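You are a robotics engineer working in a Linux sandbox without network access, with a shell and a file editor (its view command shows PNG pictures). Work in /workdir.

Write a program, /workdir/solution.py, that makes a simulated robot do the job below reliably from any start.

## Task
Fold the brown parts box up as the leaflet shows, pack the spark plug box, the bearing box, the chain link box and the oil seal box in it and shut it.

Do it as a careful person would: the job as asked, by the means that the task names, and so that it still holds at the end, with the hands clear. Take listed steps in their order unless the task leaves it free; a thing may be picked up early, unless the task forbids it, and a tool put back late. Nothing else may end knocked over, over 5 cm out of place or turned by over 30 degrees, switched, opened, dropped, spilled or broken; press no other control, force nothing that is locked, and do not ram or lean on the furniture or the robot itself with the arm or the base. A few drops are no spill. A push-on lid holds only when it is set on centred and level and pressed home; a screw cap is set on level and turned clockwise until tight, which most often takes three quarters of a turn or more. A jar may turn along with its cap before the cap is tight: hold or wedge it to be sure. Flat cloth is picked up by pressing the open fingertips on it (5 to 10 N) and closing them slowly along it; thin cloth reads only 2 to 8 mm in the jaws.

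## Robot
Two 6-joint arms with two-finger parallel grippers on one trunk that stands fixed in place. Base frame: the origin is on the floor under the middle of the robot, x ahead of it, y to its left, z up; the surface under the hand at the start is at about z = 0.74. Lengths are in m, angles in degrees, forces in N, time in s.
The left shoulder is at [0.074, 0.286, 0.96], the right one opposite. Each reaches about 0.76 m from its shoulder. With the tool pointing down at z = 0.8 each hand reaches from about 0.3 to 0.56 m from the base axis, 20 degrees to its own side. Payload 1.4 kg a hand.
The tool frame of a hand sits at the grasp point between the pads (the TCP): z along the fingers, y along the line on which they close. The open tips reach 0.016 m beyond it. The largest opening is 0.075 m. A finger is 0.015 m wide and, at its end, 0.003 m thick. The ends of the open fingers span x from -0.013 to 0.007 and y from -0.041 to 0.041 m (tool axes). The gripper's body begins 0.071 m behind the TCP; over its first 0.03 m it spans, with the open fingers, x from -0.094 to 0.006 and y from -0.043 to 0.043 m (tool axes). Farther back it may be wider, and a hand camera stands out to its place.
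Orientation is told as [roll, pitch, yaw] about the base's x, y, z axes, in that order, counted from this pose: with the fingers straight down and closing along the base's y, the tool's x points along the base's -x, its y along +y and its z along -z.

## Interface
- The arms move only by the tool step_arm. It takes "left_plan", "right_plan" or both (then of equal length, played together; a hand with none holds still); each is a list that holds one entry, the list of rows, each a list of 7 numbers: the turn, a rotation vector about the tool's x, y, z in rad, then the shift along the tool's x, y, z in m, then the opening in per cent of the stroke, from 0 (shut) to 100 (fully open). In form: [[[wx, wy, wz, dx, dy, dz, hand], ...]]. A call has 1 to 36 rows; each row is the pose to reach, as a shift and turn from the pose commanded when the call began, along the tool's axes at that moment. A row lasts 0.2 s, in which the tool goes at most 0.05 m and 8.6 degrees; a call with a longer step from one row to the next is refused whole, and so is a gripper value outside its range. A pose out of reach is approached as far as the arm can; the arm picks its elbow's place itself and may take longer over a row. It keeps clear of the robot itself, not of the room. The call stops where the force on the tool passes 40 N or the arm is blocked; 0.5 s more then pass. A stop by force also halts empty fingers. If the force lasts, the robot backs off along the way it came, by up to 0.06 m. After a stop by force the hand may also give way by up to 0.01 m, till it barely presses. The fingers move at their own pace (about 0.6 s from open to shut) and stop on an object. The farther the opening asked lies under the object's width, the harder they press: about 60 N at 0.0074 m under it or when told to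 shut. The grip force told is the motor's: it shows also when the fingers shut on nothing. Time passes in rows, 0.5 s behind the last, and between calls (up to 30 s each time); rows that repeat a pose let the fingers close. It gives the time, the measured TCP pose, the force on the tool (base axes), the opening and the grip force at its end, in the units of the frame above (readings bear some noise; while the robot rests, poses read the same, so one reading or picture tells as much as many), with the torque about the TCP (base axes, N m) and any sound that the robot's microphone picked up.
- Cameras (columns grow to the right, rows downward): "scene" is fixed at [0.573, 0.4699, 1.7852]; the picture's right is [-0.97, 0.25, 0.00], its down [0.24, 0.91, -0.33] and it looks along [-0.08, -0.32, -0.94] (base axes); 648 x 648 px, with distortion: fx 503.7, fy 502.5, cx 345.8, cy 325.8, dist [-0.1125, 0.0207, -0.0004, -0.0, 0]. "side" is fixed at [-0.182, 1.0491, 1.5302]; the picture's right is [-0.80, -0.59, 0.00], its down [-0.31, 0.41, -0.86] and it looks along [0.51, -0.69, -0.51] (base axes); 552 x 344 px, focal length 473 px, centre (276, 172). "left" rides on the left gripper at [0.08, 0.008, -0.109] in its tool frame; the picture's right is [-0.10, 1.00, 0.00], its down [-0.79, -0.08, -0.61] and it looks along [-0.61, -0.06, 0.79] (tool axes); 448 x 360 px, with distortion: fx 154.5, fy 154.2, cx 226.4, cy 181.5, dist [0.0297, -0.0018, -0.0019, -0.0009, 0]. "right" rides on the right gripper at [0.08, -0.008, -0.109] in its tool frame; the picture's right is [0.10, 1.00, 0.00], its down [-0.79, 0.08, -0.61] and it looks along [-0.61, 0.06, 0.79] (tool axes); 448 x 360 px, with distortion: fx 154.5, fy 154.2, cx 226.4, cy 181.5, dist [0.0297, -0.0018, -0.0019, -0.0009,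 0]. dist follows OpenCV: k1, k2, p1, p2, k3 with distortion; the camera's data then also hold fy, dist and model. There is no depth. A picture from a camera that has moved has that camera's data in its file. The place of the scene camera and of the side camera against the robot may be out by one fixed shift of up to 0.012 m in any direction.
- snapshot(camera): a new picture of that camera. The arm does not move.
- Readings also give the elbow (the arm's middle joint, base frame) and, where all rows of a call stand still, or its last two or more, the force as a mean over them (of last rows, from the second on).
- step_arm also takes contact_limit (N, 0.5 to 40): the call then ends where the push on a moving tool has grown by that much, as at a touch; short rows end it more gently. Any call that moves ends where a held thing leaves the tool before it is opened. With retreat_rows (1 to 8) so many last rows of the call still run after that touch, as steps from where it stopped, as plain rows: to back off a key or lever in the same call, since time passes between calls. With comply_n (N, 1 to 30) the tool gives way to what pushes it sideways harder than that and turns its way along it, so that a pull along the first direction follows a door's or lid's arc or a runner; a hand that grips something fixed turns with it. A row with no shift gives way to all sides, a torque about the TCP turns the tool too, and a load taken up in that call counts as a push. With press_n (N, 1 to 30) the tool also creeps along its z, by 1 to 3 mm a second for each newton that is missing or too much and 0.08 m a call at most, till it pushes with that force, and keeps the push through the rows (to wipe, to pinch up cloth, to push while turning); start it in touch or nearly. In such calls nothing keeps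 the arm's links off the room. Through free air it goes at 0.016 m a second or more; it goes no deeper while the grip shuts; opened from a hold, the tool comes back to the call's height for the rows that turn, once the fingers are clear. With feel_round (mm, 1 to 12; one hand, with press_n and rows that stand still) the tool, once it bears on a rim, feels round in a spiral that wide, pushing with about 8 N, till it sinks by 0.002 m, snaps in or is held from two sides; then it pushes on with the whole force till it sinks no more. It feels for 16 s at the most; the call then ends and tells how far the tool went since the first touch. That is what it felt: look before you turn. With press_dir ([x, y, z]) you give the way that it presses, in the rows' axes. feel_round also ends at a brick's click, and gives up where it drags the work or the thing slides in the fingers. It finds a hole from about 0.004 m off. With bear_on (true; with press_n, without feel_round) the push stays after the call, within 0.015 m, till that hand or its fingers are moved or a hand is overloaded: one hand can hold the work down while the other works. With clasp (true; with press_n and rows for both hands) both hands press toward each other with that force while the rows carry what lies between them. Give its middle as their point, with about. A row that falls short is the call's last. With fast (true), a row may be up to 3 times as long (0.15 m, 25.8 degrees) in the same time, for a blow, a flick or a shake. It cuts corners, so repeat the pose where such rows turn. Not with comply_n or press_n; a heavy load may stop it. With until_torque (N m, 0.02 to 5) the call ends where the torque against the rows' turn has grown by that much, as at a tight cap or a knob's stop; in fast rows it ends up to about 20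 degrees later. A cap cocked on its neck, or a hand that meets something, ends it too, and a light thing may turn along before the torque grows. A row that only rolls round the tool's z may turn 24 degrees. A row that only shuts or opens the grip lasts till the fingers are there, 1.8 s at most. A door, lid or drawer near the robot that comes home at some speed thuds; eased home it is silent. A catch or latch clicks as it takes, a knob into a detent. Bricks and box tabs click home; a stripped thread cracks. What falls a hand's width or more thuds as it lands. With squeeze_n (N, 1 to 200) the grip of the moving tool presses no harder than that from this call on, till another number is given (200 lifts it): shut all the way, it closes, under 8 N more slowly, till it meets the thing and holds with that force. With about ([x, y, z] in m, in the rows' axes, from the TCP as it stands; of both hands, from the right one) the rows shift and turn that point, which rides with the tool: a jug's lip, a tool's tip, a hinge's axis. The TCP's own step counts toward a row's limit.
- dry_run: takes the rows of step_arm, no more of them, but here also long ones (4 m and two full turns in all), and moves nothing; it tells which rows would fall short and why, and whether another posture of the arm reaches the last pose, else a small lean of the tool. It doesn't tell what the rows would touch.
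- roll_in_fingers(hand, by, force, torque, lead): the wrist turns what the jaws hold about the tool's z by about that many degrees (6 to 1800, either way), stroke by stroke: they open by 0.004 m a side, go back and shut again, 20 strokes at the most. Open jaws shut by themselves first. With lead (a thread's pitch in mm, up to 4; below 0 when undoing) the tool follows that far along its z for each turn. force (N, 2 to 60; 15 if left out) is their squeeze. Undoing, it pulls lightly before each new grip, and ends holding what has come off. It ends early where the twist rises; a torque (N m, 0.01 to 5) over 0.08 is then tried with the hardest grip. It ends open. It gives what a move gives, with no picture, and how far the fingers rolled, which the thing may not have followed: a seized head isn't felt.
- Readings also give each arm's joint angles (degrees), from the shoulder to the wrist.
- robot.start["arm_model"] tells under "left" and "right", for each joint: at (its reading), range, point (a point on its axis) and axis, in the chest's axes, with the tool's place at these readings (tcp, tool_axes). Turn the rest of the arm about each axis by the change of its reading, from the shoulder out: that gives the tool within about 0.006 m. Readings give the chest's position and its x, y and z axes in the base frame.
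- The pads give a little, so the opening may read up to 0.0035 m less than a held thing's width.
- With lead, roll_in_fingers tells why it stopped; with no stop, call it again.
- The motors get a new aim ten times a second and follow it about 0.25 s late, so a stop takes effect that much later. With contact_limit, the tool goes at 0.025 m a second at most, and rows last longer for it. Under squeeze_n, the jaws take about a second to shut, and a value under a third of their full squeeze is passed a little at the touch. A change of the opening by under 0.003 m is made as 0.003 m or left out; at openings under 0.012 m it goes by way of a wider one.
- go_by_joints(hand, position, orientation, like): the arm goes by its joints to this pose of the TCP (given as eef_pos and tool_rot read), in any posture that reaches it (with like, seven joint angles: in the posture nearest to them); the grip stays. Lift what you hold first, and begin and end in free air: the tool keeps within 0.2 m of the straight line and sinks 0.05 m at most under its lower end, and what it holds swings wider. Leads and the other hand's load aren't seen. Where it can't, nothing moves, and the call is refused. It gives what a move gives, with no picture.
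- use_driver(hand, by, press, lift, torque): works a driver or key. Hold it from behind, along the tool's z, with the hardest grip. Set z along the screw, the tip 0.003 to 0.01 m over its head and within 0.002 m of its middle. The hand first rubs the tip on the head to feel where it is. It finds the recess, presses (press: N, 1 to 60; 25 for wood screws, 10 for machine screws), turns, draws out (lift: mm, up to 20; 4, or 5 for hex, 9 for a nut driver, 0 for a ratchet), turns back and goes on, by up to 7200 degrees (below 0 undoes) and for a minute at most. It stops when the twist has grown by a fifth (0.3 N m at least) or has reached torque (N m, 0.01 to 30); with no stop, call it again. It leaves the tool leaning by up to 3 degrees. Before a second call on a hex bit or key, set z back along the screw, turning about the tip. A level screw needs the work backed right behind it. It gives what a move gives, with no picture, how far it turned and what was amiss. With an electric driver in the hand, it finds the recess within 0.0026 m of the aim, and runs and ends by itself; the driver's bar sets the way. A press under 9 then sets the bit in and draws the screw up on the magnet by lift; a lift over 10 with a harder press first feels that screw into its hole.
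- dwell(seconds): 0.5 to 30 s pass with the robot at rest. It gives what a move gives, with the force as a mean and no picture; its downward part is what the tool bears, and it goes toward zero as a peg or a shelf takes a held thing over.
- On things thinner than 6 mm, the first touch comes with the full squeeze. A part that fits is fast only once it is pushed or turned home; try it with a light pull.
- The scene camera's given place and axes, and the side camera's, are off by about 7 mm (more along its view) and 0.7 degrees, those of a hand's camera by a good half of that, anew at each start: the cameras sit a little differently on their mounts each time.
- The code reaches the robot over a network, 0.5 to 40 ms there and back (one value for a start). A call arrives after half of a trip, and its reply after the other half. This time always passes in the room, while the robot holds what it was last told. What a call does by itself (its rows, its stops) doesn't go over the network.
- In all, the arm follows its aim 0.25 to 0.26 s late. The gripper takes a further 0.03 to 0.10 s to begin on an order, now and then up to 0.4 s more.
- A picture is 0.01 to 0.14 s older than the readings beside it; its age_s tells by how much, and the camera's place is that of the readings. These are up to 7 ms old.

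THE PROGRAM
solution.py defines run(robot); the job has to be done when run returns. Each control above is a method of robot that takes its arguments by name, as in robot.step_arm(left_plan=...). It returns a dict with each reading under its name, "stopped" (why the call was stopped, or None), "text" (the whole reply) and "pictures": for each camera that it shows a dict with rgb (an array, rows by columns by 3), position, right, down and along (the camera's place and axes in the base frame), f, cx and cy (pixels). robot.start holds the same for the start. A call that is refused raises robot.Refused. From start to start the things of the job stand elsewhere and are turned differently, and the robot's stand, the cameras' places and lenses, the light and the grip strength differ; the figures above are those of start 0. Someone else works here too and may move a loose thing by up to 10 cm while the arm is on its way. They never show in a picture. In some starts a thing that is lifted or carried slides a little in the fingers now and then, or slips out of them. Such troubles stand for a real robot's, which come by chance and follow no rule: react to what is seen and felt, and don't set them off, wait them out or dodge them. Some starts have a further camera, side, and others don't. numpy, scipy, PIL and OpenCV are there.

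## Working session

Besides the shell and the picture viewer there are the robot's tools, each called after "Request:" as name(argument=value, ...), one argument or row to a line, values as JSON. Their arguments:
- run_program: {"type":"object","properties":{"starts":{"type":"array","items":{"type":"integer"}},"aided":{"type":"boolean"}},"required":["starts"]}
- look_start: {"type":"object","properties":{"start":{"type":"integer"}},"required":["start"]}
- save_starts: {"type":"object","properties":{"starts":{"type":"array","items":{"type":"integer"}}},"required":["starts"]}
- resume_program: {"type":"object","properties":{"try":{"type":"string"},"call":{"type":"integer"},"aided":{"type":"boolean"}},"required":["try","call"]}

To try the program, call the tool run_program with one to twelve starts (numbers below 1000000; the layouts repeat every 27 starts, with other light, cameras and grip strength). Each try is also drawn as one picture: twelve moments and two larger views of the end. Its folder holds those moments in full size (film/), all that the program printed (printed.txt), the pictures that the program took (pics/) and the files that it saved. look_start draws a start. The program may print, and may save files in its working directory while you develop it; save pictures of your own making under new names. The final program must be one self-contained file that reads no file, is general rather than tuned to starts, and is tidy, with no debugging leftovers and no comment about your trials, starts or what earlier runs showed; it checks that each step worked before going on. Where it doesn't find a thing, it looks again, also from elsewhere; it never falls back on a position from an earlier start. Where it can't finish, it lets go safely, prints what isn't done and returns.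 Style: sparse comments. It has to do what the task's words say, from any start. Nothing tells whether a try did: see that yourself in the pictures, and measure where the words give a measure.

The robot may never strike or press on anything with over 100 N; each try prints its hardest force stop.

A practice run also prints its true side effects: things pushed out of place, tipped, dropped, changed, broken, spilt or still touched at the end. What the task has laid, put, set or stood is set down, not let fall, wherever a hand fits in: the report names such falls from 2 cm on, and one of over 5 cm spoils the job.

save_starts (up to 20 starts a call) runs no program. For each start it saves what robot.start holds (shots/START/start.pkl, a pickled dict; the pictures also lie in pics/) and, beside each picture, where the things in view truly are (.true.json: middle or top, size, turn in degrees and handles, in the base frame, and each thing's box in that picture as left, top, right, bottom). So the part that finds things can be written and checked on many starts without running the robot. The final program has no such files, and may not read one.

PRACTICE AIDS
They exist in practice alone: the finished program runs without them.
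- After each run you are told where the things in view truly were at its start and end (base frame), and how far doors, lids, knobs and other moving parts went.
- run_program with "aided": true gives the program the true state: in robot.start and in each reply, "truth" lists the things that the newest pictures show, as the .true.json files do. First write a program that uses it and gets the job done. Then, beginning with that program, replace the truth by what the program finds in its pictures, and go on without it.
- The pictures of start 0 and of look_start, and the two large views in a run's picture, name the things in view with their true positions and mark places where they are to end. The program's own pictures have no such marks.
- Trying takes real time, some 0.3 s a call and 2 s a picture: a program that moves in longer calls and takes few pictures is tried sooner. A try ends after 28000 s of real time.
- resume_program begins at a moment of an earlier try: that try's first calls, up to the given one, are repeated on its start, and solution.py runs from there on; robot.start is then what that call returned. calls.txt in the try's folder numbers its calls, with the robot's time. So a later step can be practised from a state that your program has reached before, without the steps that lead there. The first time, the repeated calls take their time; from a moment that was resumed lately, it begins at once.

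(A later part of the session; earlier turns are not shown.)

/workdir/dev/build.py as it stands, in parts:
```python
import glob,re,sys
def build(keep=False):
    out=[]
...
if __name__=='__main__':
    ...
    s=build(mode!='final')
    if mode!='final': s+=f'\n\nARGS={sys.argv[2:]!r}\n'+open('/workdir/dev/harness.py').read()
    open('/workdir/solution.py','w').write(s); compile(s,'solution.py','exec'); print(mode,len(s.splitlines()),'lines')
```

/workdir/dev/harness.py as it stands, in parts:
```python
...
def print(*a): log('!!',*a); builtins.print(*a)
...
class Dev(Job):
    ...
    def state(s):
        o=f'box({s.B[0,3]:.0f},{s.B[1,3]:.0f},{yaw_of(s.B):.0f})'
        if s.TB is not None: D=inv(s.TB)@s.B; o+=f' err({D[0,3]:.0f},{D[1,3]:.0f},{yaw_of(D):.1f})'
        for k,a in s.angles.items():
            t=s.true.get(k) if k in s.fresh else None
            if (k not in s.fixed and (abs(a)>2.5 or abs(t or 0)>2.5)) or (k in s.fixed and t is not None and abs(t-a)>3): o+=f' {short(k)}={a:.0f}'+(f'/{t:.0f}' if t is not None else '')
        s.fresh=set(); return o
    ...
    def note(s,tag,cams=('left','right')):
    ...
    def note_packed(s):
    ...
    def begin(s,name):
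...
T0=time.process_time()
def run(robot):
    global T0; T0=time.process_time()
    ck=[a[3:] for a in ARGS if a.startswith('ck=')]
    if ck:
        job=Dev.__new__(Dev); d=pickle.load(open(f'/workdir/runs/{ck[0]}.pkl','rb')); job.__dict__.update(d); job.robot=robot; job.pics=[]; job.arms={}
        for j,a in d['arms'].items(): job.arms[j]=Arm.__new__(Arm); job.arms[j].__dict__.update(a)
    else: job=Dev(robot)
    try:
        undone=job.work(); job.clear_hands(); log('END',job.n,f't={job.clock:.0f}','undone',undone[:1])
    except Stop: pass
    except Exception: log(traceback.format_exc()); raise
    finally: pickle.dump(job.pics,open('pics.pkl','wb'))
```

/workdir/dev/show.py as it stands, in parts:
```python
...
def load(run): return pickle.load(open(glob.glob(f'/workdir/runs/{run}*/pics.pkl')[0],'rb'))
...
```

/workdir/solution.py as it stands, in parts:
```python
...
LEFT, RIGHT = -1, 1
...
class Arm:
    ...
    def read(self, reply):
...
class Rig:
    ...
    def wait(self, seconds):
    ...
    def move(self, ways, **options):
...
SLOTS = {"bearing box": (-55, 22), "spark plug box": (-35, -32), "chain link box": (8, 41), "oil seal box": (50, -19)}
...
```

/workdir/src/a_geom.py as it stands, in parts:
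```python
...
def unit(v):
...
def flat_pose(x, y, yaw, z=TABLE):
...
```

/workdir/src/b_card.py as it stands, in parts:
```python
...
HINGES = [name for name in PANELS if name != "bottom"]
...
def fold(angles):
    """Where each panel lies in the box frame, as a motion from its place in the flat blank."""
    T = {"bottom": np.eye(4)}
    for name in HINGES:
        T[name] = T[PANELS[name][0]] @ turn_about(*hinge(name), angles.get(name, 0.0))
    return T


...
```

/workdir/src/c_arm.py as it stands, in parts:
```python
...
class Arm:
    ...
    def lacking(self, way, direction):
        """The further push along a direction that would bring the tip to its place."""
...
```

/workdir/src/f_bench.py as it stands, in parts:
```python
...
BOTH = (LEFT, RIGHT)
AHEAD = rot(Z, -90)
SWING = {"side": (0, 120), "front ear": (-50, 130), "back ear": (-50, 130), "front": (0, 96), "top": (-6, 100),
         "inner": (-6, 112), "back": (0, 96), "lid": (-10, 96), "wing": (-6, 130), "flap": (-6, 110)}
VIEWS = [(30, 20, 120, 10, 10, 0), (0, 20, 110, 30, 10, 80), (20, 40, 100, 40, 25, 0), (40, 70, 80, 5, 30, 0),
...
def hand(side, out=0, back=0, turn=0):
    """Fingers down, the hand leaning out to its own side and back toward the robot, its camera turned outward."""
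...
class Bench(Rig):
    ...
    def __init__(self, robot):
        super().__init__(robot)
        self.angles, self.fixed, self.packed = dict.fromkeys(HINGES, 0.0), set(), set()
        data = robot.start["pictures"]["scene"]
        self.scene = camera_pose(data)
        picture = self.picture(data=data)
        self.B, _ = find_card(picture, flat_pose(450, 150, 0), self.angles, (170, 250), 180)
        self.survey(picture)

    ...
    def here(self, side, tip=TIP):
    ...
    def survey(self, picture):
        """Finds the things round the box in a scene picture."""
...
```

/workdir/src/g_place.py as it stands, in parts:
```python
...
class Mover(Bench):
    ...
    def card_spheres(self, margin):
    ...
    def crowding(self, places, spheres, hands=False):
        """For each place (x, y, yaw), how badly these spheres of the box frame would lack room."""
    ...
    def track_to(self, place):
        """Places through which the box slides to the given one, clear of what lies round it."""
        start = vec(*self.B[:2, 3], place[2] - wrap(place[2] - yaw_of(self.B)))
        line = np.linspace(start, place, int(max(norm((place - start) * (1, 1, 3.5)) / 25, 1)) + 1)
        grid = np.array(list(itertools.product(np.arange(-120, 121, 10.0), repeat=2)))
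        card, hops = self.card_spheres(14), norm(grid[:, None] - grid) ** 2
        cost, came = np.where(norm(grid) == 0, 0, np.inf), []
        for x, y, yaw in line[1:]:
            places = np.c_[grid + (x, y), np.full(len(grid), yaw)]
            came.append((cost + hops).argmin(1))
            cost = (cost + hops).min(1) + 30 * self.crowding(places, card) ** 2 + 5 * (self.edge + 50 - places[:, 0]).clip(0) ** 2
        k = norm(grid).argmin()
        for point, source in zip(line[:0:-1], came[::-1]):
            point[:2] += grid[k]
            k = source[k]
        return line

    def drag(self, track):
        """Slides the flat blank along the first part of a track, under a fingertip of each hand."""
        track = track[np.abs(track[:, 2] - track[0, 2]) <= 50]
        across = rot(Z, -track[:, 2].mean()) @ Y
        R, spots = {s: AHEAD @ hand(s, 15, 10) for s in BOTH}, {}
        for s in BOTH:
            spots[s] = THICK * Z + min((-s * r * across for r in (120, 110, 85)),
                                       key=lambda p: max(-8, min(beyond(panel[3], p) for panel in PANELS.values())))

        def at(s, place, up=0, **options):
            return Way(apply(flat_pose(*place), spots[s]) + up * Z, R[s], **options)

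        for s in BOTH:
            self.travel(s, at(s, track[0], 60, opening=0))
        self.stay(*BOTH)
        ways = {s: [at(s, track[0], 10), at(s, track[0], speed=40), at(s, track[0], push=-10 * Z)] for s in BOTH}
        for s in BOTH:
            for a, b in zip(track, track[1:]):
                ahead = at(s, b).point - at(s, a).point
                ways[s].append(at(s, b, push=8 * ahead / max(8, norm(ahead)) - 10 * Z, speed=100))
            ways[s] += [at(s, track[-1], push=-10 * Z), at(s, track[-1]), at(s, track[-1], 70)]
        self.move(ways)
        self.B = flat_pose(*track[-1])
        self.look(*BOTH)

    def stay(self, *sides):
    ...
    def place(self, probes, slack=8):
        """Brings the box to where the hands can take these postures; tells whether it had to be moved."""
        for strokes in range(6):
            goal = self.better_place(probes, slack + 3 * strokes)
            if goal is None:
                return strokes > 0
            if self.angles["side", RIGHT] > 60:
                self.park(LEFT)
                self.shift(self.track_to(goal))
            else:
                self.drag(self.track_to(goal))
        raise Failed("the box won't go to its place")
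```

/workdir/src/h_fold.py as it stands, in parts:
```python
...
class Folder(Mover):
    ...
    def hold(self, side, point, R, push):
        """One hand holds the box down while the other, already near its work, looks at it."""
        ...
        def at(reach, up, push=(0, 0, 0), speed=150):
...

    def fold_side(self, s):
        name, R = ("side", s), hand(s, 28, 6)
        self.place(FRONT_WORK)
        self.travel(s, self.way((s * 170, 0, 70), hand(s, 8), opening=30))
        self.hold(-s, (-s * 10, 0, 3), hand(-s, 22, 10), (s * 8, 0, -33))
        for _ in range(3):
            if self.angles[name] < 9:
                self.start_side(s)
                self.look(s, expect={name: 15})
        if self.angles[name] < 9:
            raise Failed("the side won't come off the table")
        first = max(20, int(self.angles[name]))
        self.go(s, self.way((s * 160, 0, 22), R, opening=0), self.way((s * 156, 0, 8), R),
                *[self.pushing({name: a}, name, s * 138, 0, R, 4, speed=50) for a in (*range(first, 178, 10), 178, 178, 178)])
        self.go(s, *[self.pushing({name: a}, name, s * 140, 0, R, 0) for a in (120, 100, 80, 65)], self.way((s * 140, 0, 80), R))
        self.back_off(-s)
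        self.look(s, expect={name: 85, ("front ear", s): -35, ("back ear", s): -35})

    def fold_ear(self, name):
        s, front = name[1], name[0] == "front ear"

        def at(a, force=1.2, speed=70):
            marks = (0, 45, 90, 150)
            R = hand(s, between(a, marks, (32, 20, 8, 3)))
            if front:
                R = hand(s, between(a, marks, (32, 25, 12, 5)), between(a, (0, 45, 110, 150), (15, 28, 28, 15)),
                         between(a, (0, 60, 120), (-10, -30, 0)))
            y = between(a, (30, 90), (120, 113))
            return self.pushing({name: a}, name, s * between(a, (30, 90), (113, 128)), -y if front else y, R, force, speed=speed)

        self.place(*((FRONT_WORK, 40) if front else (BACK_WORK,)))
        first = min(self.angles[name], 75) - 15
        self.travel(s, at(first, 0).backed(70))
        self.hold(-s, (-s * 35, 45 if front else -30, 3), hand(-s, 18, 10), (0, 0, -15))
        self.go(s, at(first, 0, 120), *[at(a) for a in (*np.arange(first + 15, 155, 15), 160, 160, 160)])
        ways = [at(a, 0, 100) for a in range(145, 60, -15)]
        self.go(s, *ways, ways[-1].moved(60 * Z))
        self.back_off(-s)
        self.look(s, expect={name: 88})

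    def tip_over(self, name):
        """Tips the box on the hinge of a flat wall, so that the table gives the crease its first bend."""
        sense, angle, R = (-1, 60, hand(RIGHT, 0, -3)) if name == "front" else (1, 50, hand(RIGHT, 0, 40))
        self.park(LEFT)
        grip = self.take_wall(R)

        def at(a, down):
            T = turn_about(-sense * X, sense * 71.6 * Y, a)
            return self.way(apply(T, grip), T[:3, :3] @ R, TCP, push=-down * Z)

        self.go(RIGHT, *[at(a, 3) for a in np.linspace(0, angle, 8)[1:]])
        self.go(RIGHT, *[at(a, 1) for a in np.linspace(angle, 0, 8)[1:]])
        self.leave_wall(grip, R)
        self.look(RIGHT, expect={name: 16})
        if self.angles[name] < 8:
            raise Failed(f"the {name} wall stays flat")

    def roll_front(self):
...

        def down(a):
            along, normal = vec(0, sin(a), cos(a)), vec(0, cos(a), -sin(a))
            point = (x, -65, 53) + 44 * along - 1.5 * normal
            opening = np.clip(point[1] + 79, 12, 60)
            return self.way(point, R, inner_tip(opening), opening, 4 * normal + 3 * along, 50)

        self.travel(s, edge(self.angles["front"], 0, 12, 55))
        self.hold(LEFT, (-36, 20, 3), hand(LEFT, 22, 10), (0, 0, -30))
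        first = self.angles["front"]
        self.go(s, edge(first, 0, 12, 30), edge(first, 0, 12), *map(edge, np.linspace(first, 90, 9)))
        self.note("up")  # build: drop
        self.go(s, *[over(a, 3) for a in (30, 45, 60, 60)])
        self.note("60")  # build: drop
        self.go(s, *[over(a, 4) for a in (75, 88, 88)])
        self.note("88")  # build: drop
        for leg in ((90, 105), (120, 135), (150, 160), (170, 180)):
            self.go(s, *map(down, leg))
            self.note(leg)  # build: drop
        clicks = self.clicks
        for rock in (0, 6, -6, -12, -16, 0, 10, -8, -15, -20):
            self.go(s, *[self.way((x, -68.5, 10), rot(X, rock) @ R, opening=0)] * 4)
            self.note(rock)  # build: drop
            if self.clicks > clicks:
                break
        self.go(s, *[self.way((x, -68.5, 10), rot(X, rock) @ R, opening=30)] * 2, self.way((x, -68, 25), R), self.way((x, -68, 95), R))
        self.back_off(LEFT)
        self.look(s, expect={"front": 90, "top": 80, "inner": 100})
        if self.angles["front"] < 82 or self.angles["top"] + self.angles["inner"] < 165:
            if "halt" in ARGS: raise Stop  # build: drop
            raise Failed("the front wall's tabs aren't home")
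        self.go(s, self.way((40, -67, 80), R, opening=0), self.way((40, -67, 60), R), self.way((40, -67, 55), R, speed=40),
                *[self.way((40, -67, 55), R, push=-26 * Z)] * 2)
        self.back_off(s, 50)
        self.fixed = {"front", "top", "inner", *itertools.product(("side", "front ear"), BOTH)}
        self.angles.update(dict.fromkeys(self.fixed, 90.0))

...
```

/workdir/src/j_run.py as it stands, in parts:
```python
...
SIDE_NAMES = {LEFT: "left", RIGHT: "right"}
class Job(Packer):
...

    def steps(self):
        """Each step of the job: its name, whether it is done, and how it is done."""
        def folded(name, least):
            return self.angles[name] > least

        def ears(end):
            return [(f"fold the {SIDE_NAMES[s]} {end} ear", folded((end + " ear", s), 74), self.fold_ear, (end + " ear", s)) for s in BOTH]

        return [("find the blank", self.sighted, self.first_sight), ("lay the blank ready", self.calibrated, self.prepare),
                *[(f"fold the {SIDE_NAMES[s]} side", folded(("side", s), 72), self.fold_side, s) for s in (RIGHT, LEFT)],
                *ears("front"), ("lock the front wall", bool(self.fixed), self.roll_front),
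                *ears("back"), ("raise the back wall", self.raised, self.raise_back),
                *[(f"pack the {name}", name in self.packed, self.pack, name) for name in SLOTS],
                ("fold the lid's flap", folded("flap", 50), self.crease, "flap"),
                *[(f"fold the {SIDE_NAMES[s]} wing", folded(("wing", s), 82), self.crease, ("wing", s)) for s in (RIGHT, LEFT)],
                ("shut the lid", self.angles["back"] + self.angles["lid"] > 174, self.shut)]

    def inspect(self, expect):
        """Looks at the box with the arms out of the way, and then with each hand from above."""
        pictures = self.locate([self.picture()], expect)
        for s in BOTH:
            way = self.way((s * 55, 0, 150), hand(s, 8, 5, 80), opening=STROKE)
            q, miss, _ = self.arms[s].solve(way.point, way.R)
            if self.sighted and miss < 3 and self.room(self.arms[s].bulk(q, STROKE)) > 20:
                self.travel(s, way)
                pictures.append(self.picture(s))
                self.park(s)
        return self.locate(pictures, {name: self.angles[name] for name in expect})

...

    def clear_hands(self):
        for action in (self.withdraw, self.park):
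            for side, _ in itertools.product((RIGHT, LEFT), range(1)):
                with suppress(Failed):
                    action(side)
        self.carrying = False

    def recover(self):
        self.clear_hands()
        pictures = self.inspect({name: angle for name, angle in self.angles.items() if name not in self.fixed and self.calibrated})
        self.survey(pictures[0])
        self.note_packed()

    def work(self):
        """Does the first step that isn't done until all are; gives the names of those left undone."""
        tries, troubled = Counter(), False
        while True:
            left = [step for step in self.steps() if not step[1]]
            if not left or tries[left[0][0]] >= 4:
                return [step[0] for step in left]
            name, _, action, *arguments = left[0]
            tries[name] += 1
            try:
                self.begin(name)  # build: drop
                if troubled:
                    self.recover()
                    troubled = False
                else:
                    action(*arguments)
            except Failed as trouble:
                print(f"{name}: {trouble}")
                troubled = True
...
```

```bash
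cd /workdir; python - <<'E'
def sub(p,*pairs):
    p='src/'+p; s=open(p).read()
    for a,b in zip(pairs[::2],pairs[1::2]):
        assert s.count(a)==1,(p,a,s.count(a)); s=s.replace(a,b)
    open(p,'w').write(s)
open('dev/sub.py','w').write('''def sub(p,*pairs):
    p='/workdir/'+('' if '/' in p else 'src/')+p; s=open(p).read()
    for a,b in zip(pairs[::2],pairs[1::2]):
        assert s.count(a)==1,(p,a,s.count(a)); s=s.replace(a,b)
    open(p,'w').write(s)
''')
sub('b_card.py','''    T = {"bottom": np.eye(4)}
''','''    T, angles = {"bottom": np.eye(4)}, {"top": angles.get("inner", 0), **angles}
''')
sub('f_bench.py','''"front": (0, 96), "top": (-6, 100),
         "inner": (-6, 112), "back"''','''"front": (0, 96),
         "inner": (-4, 95), "back"''',
'''dict.fromkeys(HINGES, 0.0), set(), set()''','''{name: 0.0 for name in HINGES if name != "top"}, set(), set()''')
sub('h_fold.py','''for a in (*range(first, 178, 10), 178, 178, 178)])
''','''for a in (*range(first, 178, 10), 178)])
        self.wait(5)
''','expect={name: 85, ("front ear", s)','expect={name: 92, ("front ear", s)',
'''(*np.arange(first + 15, 155, 15), 160, 160, 160)])
''','''(*np.arange(first + 15, 155, 15), 160)])
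        self.wait(3)
''','''np.linspace(0, angle, 8)[1:]])
''','''np.linspace(0, angle, 8)[1:]])
        self.wait(2)
''','''self.hold(LEFT, (-36, 20, 3), hand(LEFT, 22, 10), (0, 0, -30))''','''self.hold(LEFT, (-36, 20, 3), hand(LEFT, 22, 4, 40), (0, 0, -30))''',
'''expect={"front": 90, "top": 80, "inner": 100})
        if self.angles["front"] < 82 or self.angles["top"] + self.angles["inner"] < 165:''','''expect={"front": 90, "inner": 90})
        if self.angles["front"] < 82 or self.angles["inner"] < 80:''',
'''{"front", "top", "inner", *''','''{"front", "inner", *''')
s=open('src/j_run.py').read()
a=s.index('    def steps(self)'); b=s.index('    def inspect(')
s=s[:a]+'''    def steps(self):
        """Each step of the job: its name, whether it is done, the hinges it moves, and how it is done."""
        def bend(what, name, least, action):
            side = "" if name in SWING else SIDE_NAMES[name[1]] + " "
            return f"fold the {side}{what}", self.angles[name] > least, [name], action, name

        return [("find the blank", self.sighted, [], self.first_sight),
                ("lay the blank ready", self.calibrated, [], self.prepare),
                *[bend("side", ("side", s), 72, self.fold_side) for s in (RIGHT, LEFT)],
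                *[bend("front ear", ("front ear", s), 74, self.fold_ear) for s in BOTH],
                ("lock the front wall", bool(self.fixed), ["front", "inner"], self.roll_front),
                *[bend("back ear", ("back ear", s), 74, self.fold_ear) for s in BOTH],
                ("raise the back wall", self.raised, ["back"], self.raise_back),
                *[(f"pack the {name}", name in self.packed, [], self.pack, name) for name in SLOTS],
                bend("lid's flap", "flap", 50, self.crease),
                *[bend("wing", ("wing", s), 82, self.crease) for s in (RIGHT, LEFT)],
                ("shut the lid", self.angles["back"] + self.angles["lid"] > 174, ["back", "lid", "flap"], self.shut)]

'''+s[b:]
a=s.index('    def clear_hands(self)'); b=s.index('def run(')
s=s[:a]+'''    def clear_hands(self):
        for action, side in itertools.product((self.withdraw, self.park), (RIGHT, LEFT)):
            with suppress(Failed):
                action(side)
        self.carrying = False

    def recover(self, hinges):
        for _ in range(3):
            self.clear_hands()
            with suppress(Failed):
                self.survey(self.inspect({name: self.angles[name] for name in hinges})[0])
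                return self.note_packed()

    def work(self):
        """Does the first step that isn't done until all are; gives the names of those left undone."""
        tries = Counter()
        while True:
            left = [step for step in self.steps() if not step[1]]
            if not left or tries[left[0][0]] == 4:
                return [step[0] for step in left]
            name, _, hinges, action, *arguments = left[0]
            tries[name] += 1
            self.begin(name)  # build: drop
            try:
                action(*arguments)
            except Failed as trouble:
                print(f"{name}: {trouble}")
                self.recover(hinges)


'''+s[b:]
open('src/j_run.py','w').write(s)
sub('h_fold.py','''    def fold_side(self, s):
        name, R = ("side", s), hand(s, 28, 6)
''','''    def fold_side(self, name):
        s, R = name[1], hand(name[1], 28, 6)
''')
sub('g_place.py','''            ways[s] += [at(s, track[-1], push=-10 * Z), at(s, track[-1]), at(s, track[-1], 70)]
        self.move(ways)
''','''        self.move(ways)
        self.note(track[-1])  # build: drop
        self.move({s: [at(s, track[-1], push=-10 * Z), at(s, track[-1]), at(s, track[-1], 70)] for s in BOTH})
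''')
sub('dev/harness.py',"t=s.true.get(k) if k in s.fresh else None","t=s.true.get(k) if k in s.fresh else None\n            if k=='inner' and t is not None: t=(t+s.true.get('top',t))/2",
"d=pickle.load(open(f'/workdir/runs/{ck[0]}.pkl','rb'));","d=pickle.load(open(f'/workdir/runs/{ck[0]}.pkl','rb')); d['angles'].pop('top',0);")
E
python dev/build.py dev "stop=right side" notes trace ck=061_start2/ck_19; cp solution.py /tmp/s_drag.py
```

```text
dev 1782 linesTraceback (most recent call last):
  File "<stdin>", line 99, in <module>
  File "<stdin>", line 2, in sub
FileNotFoundError: [Errno 2] No such file or directory: 'src/dev/harness.py'
```

Request:
resume_program(
  try="061_start2",
  call=19,
  aided=true,
)

```text
start 2: the program ran to its end; ended at 189 s after 117 calls; force stops 0; side effects: none; picture: runs/063_start2/film.png
truly, at the start (base frame, m): brown parts box middle [0.522, 0.152, 0.741], turned 30.0 degrees; spark plug box middle [0.427, -0.219, 0.76], turned -25.0 degrees; brown parts box inside top [0.521, 0.153, 0.743], turned 30.0 degrees; bearing box middle [0.504, -0.255, 0.758], turned -25.0 degrees; chain link box middle [0.477, -0.114, 0.758], turned -25.0 degrees; oil seal box middle [0.554, -0.15, 0.757], turned -25.0 degrees; brown parts box left back ear middle [0.367, 0.174, 0.741], turned to 0.0 degrees (shut 90.0, open 0.0); brown parts box left side middle [0.416, 0.09, 0.741], turned to 0.0 degrees (shut 90.0, open 0.0); order board middle [0.493, -0.185, 0.744], turned -25.0 degrees; brown parts box left lid wing middle [0.329, 0.262, 0.741], turned to 0.0 degrees (shut 90.0, open 0.0); brown parts box left front ear middle [0.465, 0.006, 0.741], turned to -0.0 degrees (shut 90.0, open 0.0); brown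 parts box back wall middle [0.473, 0.236, 0.741], turned to -0.0 degrees (shut 90.0, open 0.0); brown parts box lid middle [0.426, 0.315, 0.741], turned to 0.0 degrees (shut 90.0, open 0.0); brown parts box front wall middle [0.57, 0.068, 0.741], turned to -0.0 degrees (shut 90.0, open 0.0); brown parts box wall top middle [0.585, 0.043, 0.741], turned to -0.0 degrees (shut 90.0, open 0.0); brown parts box inner wall middle [0.599, 0.018, 0.741], turned to -0.0 degrees (shut 90.0, open 0.0)
truly, at the end (base frame, m): brown parts box middle [0.462, 0.128, 0.742], turned -90.0 degrees; spark plug box middle [0.417, -0.239, 0.76], turned -19.0 degrees; brown parts box inside top [0.464, 0.128, 0.743], turned -90.0 degrees; bearing box middle [0.498, -0.266, 0.758], turned -18.0 degrees; chain link box middle [0.455, -0.129, 0.758], turned -19.0 degrees; oil seal box middle [0.535, -0.156, 0.757], turned -18.0 degrees; brown parts box left front ear middle [0.365, 0.25, 0.742], turned to 0.0 degrees (shut 90.0, open 0.0); brown parts box inner wall middle [0.308, 0.128, 0.742], turned to 0.2 degrees (shut 90.0, open 0.0); brown parts box wall top middle [0.336, 0.128, 0.742], turned to 0.2 degrees (shut 90.0, open 0.0); brown parts box left side middle [0.462, 0.25, 0.741], turned to -0.0 degrees (shut 90.0, open 0.0); brown parts box front wall middle [0.365, 0.128, 0.742], turned to 0.0 degrees (shut 90.0, open 0.0); order board middle [0.478, -0.199, 0.744], turned -18.0 degrees; brown parts box left back ear middle [0.559, 0.25, 0.742], turned to 0.2 degrees (shut 90.0, open 0.0); brown parts box right front ear middle [0.364, 0.006, 0.742], turned to 0.2 degrees (shut 90.0, open 0.0)
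truly, parts that move: brown parts box left back ear turns from 90 (shut) to 0 (open) degrees: 0 at the start, 0 to 0.2 on the way, 0.2 at the end; brown parts box left side turns from 90 (shut) to 0 (open) degrees: 0 at the start, 0 to 0.1 on the way, -0 at the end; brown parts box left lid wing turns from 90 (shut) to 0 (open) degrees: 0 at the start, 0 to 0.1 on the way, 0.1 at the end; brown parts box left front ear turns from 90 (shut) to 0 (open) degrees: -0 at the start, -0 to -0 on the way, 0 at the end; brown parts box back wall turns from 90 (shut) to 0 (open) degrees: -0 at the start, -0 to -0 on the way, -0 at the end; brown parts box lid turns from 90 (shut) to 0 (open) degrees: 0 at the start, 0 to 0.1 on the way, 0 at the end; brown parts box front wall turns from 90 (shut) to 0 (open) degrees: -0 at the start, -0 to -0 on the way, 0 at the end; brown parts box wall top turns from 90 (shut) to 0 (open) degrees: -0 at the start, -0 to 0.2 on the way, 0.2 at the end
lay the blank ready: the box won't go to its place
```

```bash
cd /workdir; PYTHONPATH=dev python - <<'E'
from sub import sub
sub('dev/harness.py',"t=s.true.get(k) if k in s.fresh else None","t=s.true.get(k) if k in s.fresh else None\n            if k=='inner' and t is not None: t=(t+s.true.get('top',t))/2",
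"d=pickle.load(open(f'/workdir/runs/{ck[0]}.pkl','rb'));","d=pickle.load(open(f'/workdir/runs/{ck[0]}.pkl','rb')); d['angles'].pop('top',0);")
E
dev/ll | cut -c1-230 | head -42; python dev/show.py 063 20 50 lrs 5
```

```text
== 063_start2
19 t=35 cpu=0 LAY THE BLANK READY
   place [ 475.  124. -100.] 2.8s
      20 l goal[ 15.9 108.8  63. ] tip[ 13.1 110.4  61.6] F[-6.  3.  0.] w0.0
      21 r goal[ -16.  -108.8   63. ] tip[ -19.2 -110.6   61.3] F[-5.  0.  0.] w0.0
 24 stay box(524,149,30) err(1,-4,-0.0) m 49 34 26 [0 1 0] [1 2 1]
   lean off 24 right 9
      25 l goal[ 26.  116.9   3. ] tip[ 14.1 120.8   4.5] F[ 4.  6. 18.] w0.0 r goal[-146.5  -19.7    3. ] tip[-132.6  -26.4    1.7] F[ 8. -7.  9.] w0.0
 27 <[447.9 161.  -13.3]> l[ 14. 121.   5.]F[ 4.  6. 18.] r[-133.  -26.    2.]F[ 8. -7.  9.]
      28 l goal[ 26.  116.9  73. ] tip[ 26.  115.6  73.1] F[-0. -1. -3.] w0.0 r goal[-146.5  -19.7   73. ] tip[-142.5  -22.4   69.8] F[ 1. -1. -3.] w0.0
 31 drag box(490,151,14) err(2,-3,-0.6) m 46 29 50 [-2  1  0] [ 0 -2  1]
   place [ 475.  124. -100.] 2.4s
      32 l goal[-13.5 109.2  63. ] tip[-16.2 108.6  63.7] F[ 7. -2. -2.] w0.0
      33 r goal[  13.5 -109.2   63. ] tip[  15.3 -110.2   62.7] F[-5. -1.  2.] w0.0
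 36 stay box(489,151,14) err(2,-3,-0.6) m 51 32 24 [0 0 1] [ 0 -1  1]
      37 l goal[  1.1 105.2   3. ] tip[-15.9 108.4   4.4] F[-1.  7. 17.] w0.0 r goal[-127.7  -73.1    3. ] tip[-114.   -73.2    1.6] F[ 4. -3.  8.] w0.0
 39 <[424.2 150.9 -28.5]> l[-16. 108.   4.]F[-1.  7. 17.] r[-114.  -73.    2.]F[ 4. -3.  8.]
      40 l goal[  1.1 105.2  73. ] tip[  3.9 103.6  71.5] F[ 1. -0. -3.] w0.0 r goal[-127.7  -73.1   73. ] tip[-123.3  -73.6   72.3] F[-0.  0. -4.] w0.0
 43 drag box(455,144,-3) err(2,-2,0.0) m 47 30 51 [-2  1  1] [ 0 -2  1]
   place [ 475.  124. -100.] 2.1s
      44 l goal[-51.4 108.4  63. ] tip[-54.3 107.2  62.3] F[ 5. -0. -0.] w0.0
      45 r goal[  51.4 -108.4   63. ] tip[  54.6 -108.4   63.5] F[-10.  -7.  -1.] w0.0
 48 stay box(455,144,-3) err(2,-2,-0.0) m 55 43 24 [1 1 2] [ 1 -2  1]
      49 l goal[  0.  101.7   3. ] tip[-33.4 108.4   4.2] F[-12.   6.  16.] w0.0 r goal[ -79.6 -124.7    3. ] tip[ -68.4 -122.2    1.8] F[10. -0.  6.] w0.0
 51 <[414.4 134.7 -47.7]> l[-33. 108.   4.]F[-12.   6.  16.] r[ -68. -122.    2.]F[10. -0.  6.]
      52 l goal[  0.  101.7  73. ] tip[  1.8 104.5  71.3] F[ 1.  1. -3.] w0.0 r goal[ -79.6 -124.7   73. ] tip[ -73.9 -125.5   72.9] F[ 1.  0. -3.] w0.0
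 55 drag box(431,137,-21) err(3,-1,-0.3) m 52 31 42 [-1  2  0] [ 0 -3  2]
   place [ 475.  124. -100.] 2.1s
      56 l goal[-81.5  88.1  63. ] tip[-82.7  90.   62.4] F[ 5.  2. -2.] w0.0
      57 r goal[ 81.5 -88.1  63. ] tip[ 83.9 -86.8  64.8] F[-6. -8. -0.] w0.0
 60 stay box(431,137,-21) err(3,-1,-0.3) m 53 43 29 [1 0 2] [0 0 0]
      61 l goal[  1.2 102.1   3. ] tip[-25.9  99.4   4.7] F[-12.   3.  15.] w0.0 r goal[   0.6 -137.9    3. ] tip[   9.  -134.7    1. ] F[5. 6. 8.] w0.0
 63 <[424.8 119.8 -64.2]> l[-26.  99.   5.]F[-12.   3.  15.] r[   9. -135.    1.]F[5. 6. 8.]
      64 l goal[  1.2 102.1  73. ] tip[  2.5 105.2  71.9] F[ 1. -0. -4.] w0.0 r goal[   0.6 -137.9   73. ] tip[   6.7 -135.9   72.5] F[ 1.  0. -4.] w0.0
 67 drag box(421,122,-49) err(3,0,0.1) m 46 32 38 [-2  1  1] [-1 -2  1]
   place [ 475.  124. -100.] 2.0s
      68 l goal[-113.3   39.5   63. ] tip[-115.1   40.    62.3] F[ 3.  5. -2.] w0.0
      69 r goal[113.3 -39.5  63. ] tip[115.2 -39.6  63. ] F[ -3. -10.   0.] w0.0
 72 stay box(421,122,-49) err(3,-0,0.2) m 49 36 36 [0 0 2] [0 0 2]
      73 l goal[-31.6 135.4   3. ] tip[-49.6 121.1   5.3] F[-10.  -6.  14.] w0.0 r goal[ 77.  -78.7   3. ] tip[ 76.3 -75.7   1.6] F[5. 4. 7.] w0.0
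 75 <[457.3 123.8 -92.7]> l[-50. 121.   5.]F[-10.  -6.  14.] r[ 76. -76.   2.]F[5. 4. 7.]
      76 l goal[-31.6 135.4  73. ] tip[-31.2 137.   73. ] F[ 1.  1. -4.] w0.0 r goal[ 77.  -78.7  73. ] tip[ 79.3 -77.1  72.2] F[-0.  1. -3.] w0.0
20
```

View /tmp/m.png

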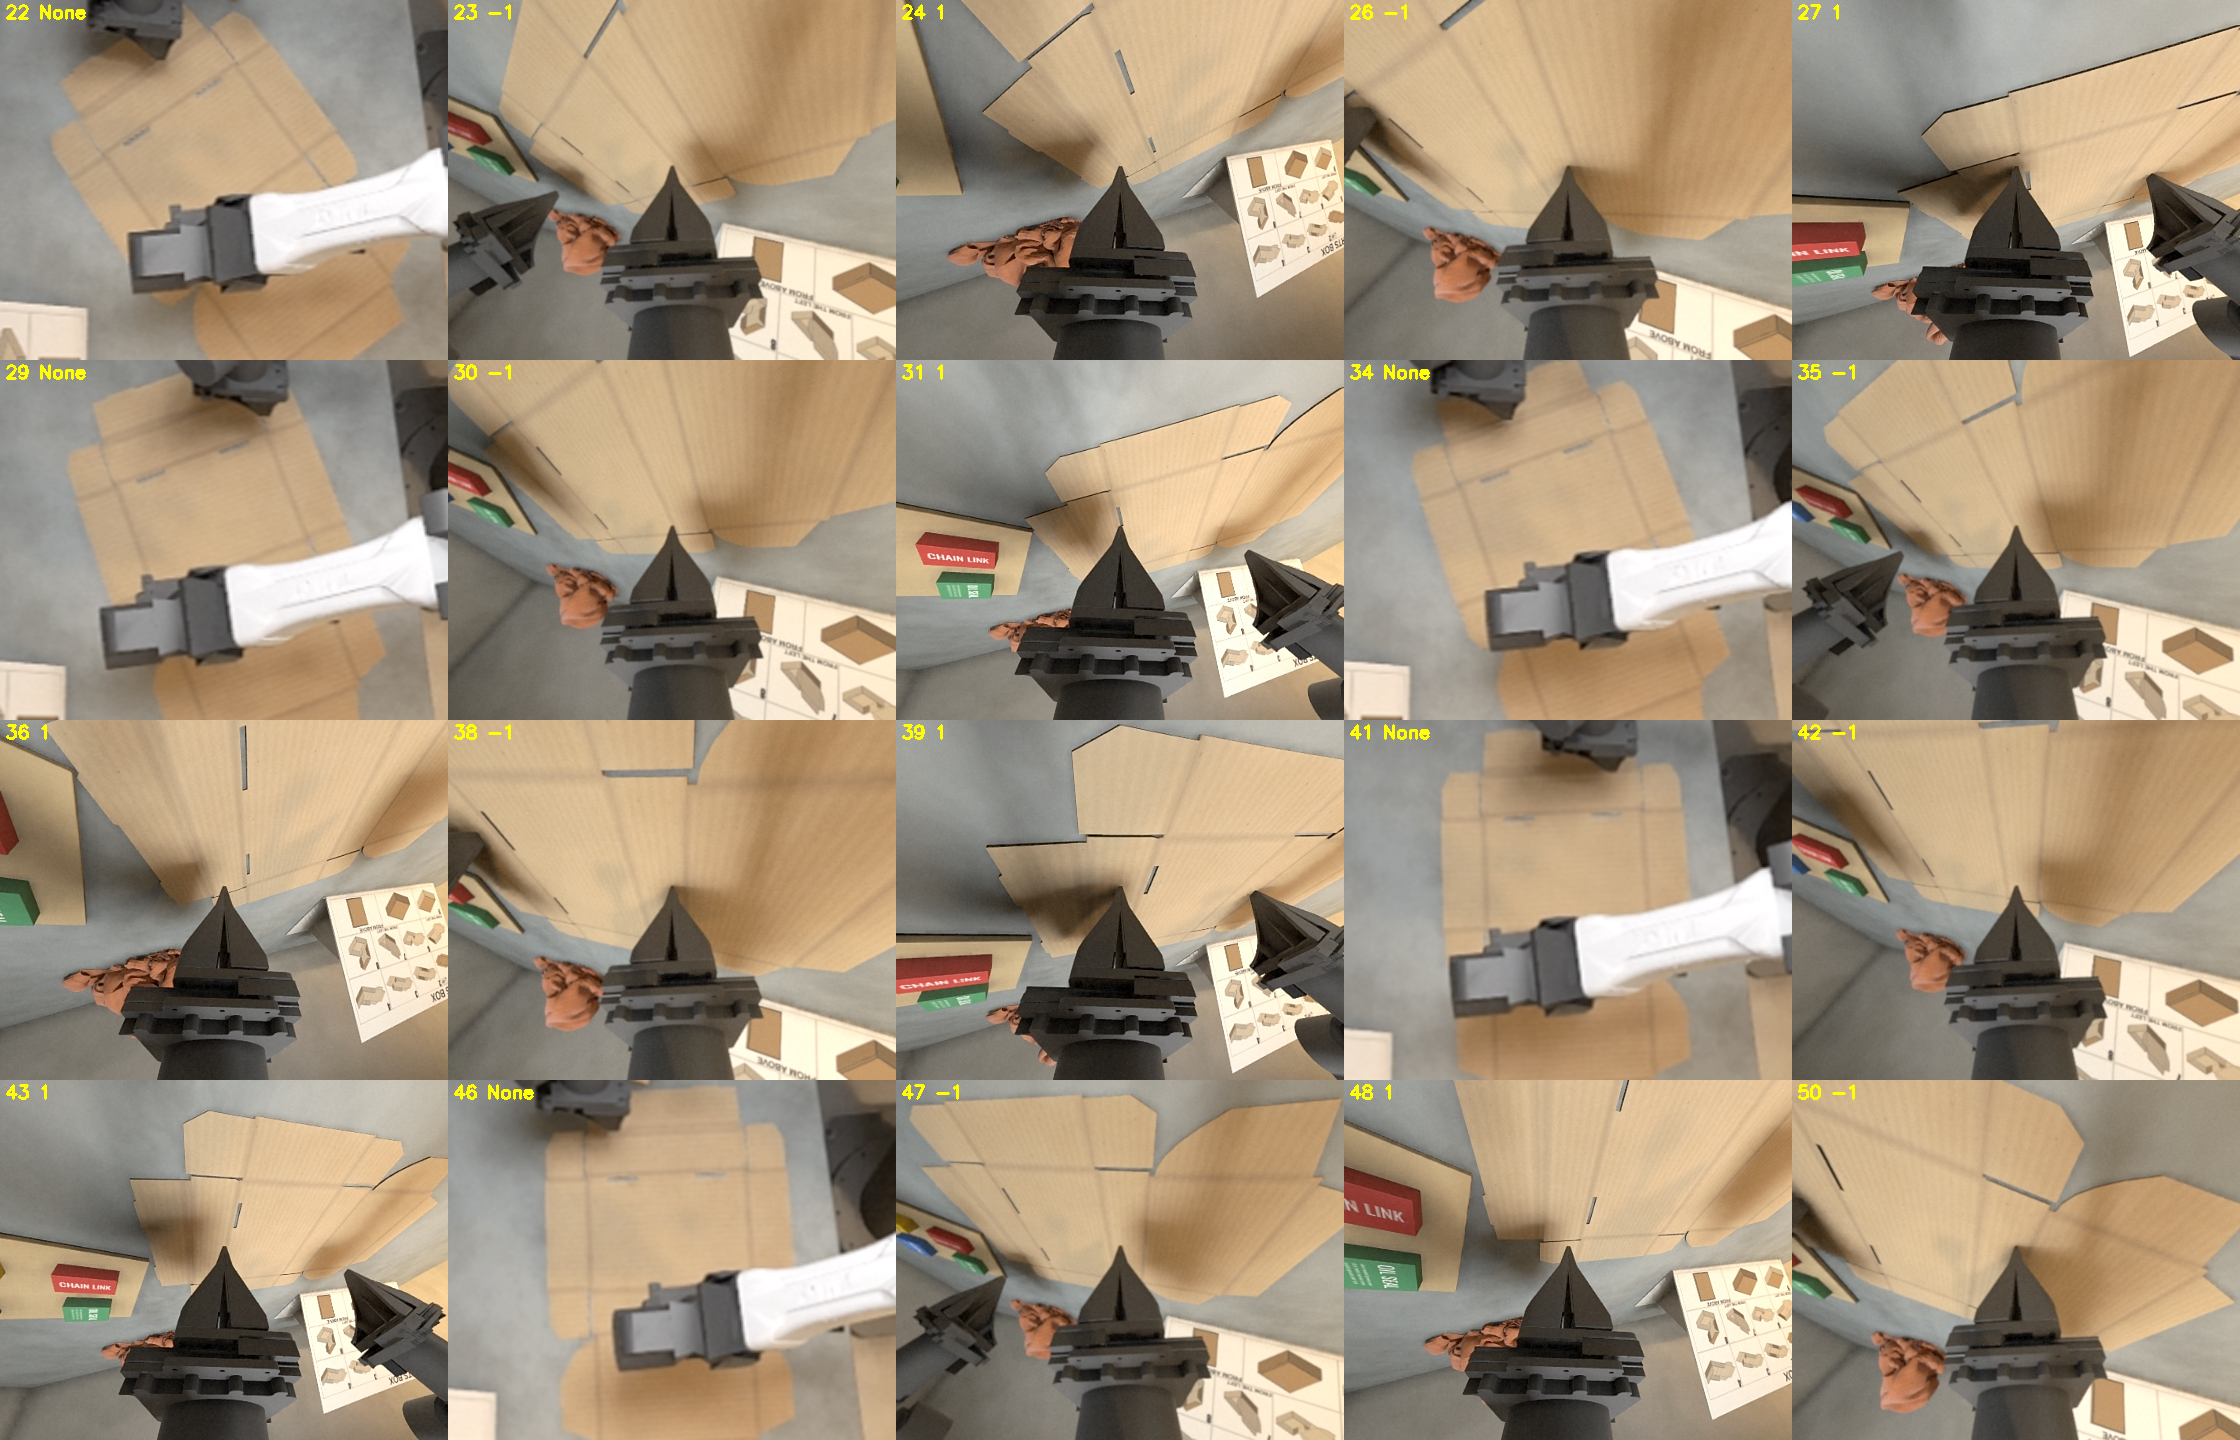

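```bash
cd /workdir; PYTHONPATH=dev python - <<'E'
from sub import sub
s=open('src/g_place.py').read()
a=s.index('        ways = {s: [at(s, track[0], 10)'); b=s.index('        self.B = flat_pose(*track[-1])')
s=s[:a]+'''        self.move({s: [at(s, track[0], 10), at(s, track[0], speed=40), at(s, track[0], push=-10 * Z)] for s in BOTH})
        pull = dict.fromkeys(BOTH, 8)
        for s in BOTH:
            spots[s][2] = self.here(s)[2]
        for a, b in zip(track, track[1:]):
            ahead = {s: unit(at(s, b).point - at(s, a).point) for s in BOTH}
            self.move({s: [at(s, b, push=pull[s] * ahead[s] - 8 * Z, speed=100)] for s in BOTH})
            pull = {s: np.clip(pull[s] + 0.7 * self.arms[s].lacking(at(s, b), ahead[s]), 2, 16) for s in BOTH}
        self.move({s: [at(s, b, push=pull[s] * ahead[s] - 8 * Z), at(s, b, push=-8 * Z), at(s, b), at(s, b, 70)] for s in BOTH})
'''+s[b:]
open('src/g_place.py','w').write(s)
sub('g_place.py','''        card, hops = self.card_spheres(14), norm''','''        card, hops = self.card_spheres(45), norm''',
'''            cost = (cost + hops).min(1) + 30 * self.crowding(places, card) ** 2 + 5 * (self.edge + 50 - places[:, 0]).clip(0) ** 2
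''','''            lack = self.crowding(places, card)
            cost = (cost + hops).min(1) + lack ** 2 + 30 * (lack - 31).clip(0) ** 2 + 5 * (self.edge + 50 - places[:, 0]).clip(0) ** 2
''','for strokes in range(6):','for strokes in range(9):','slack + 3 * strokes','slack + 2 * strokes')
sub('h_fold.py','''        self.note("up")  # build: drop
''','','''        self.note("60")  # build: drop
''','')
E
python dev/build.py dev "stop=pack" notes
```

```text
dev 1783 lines
```

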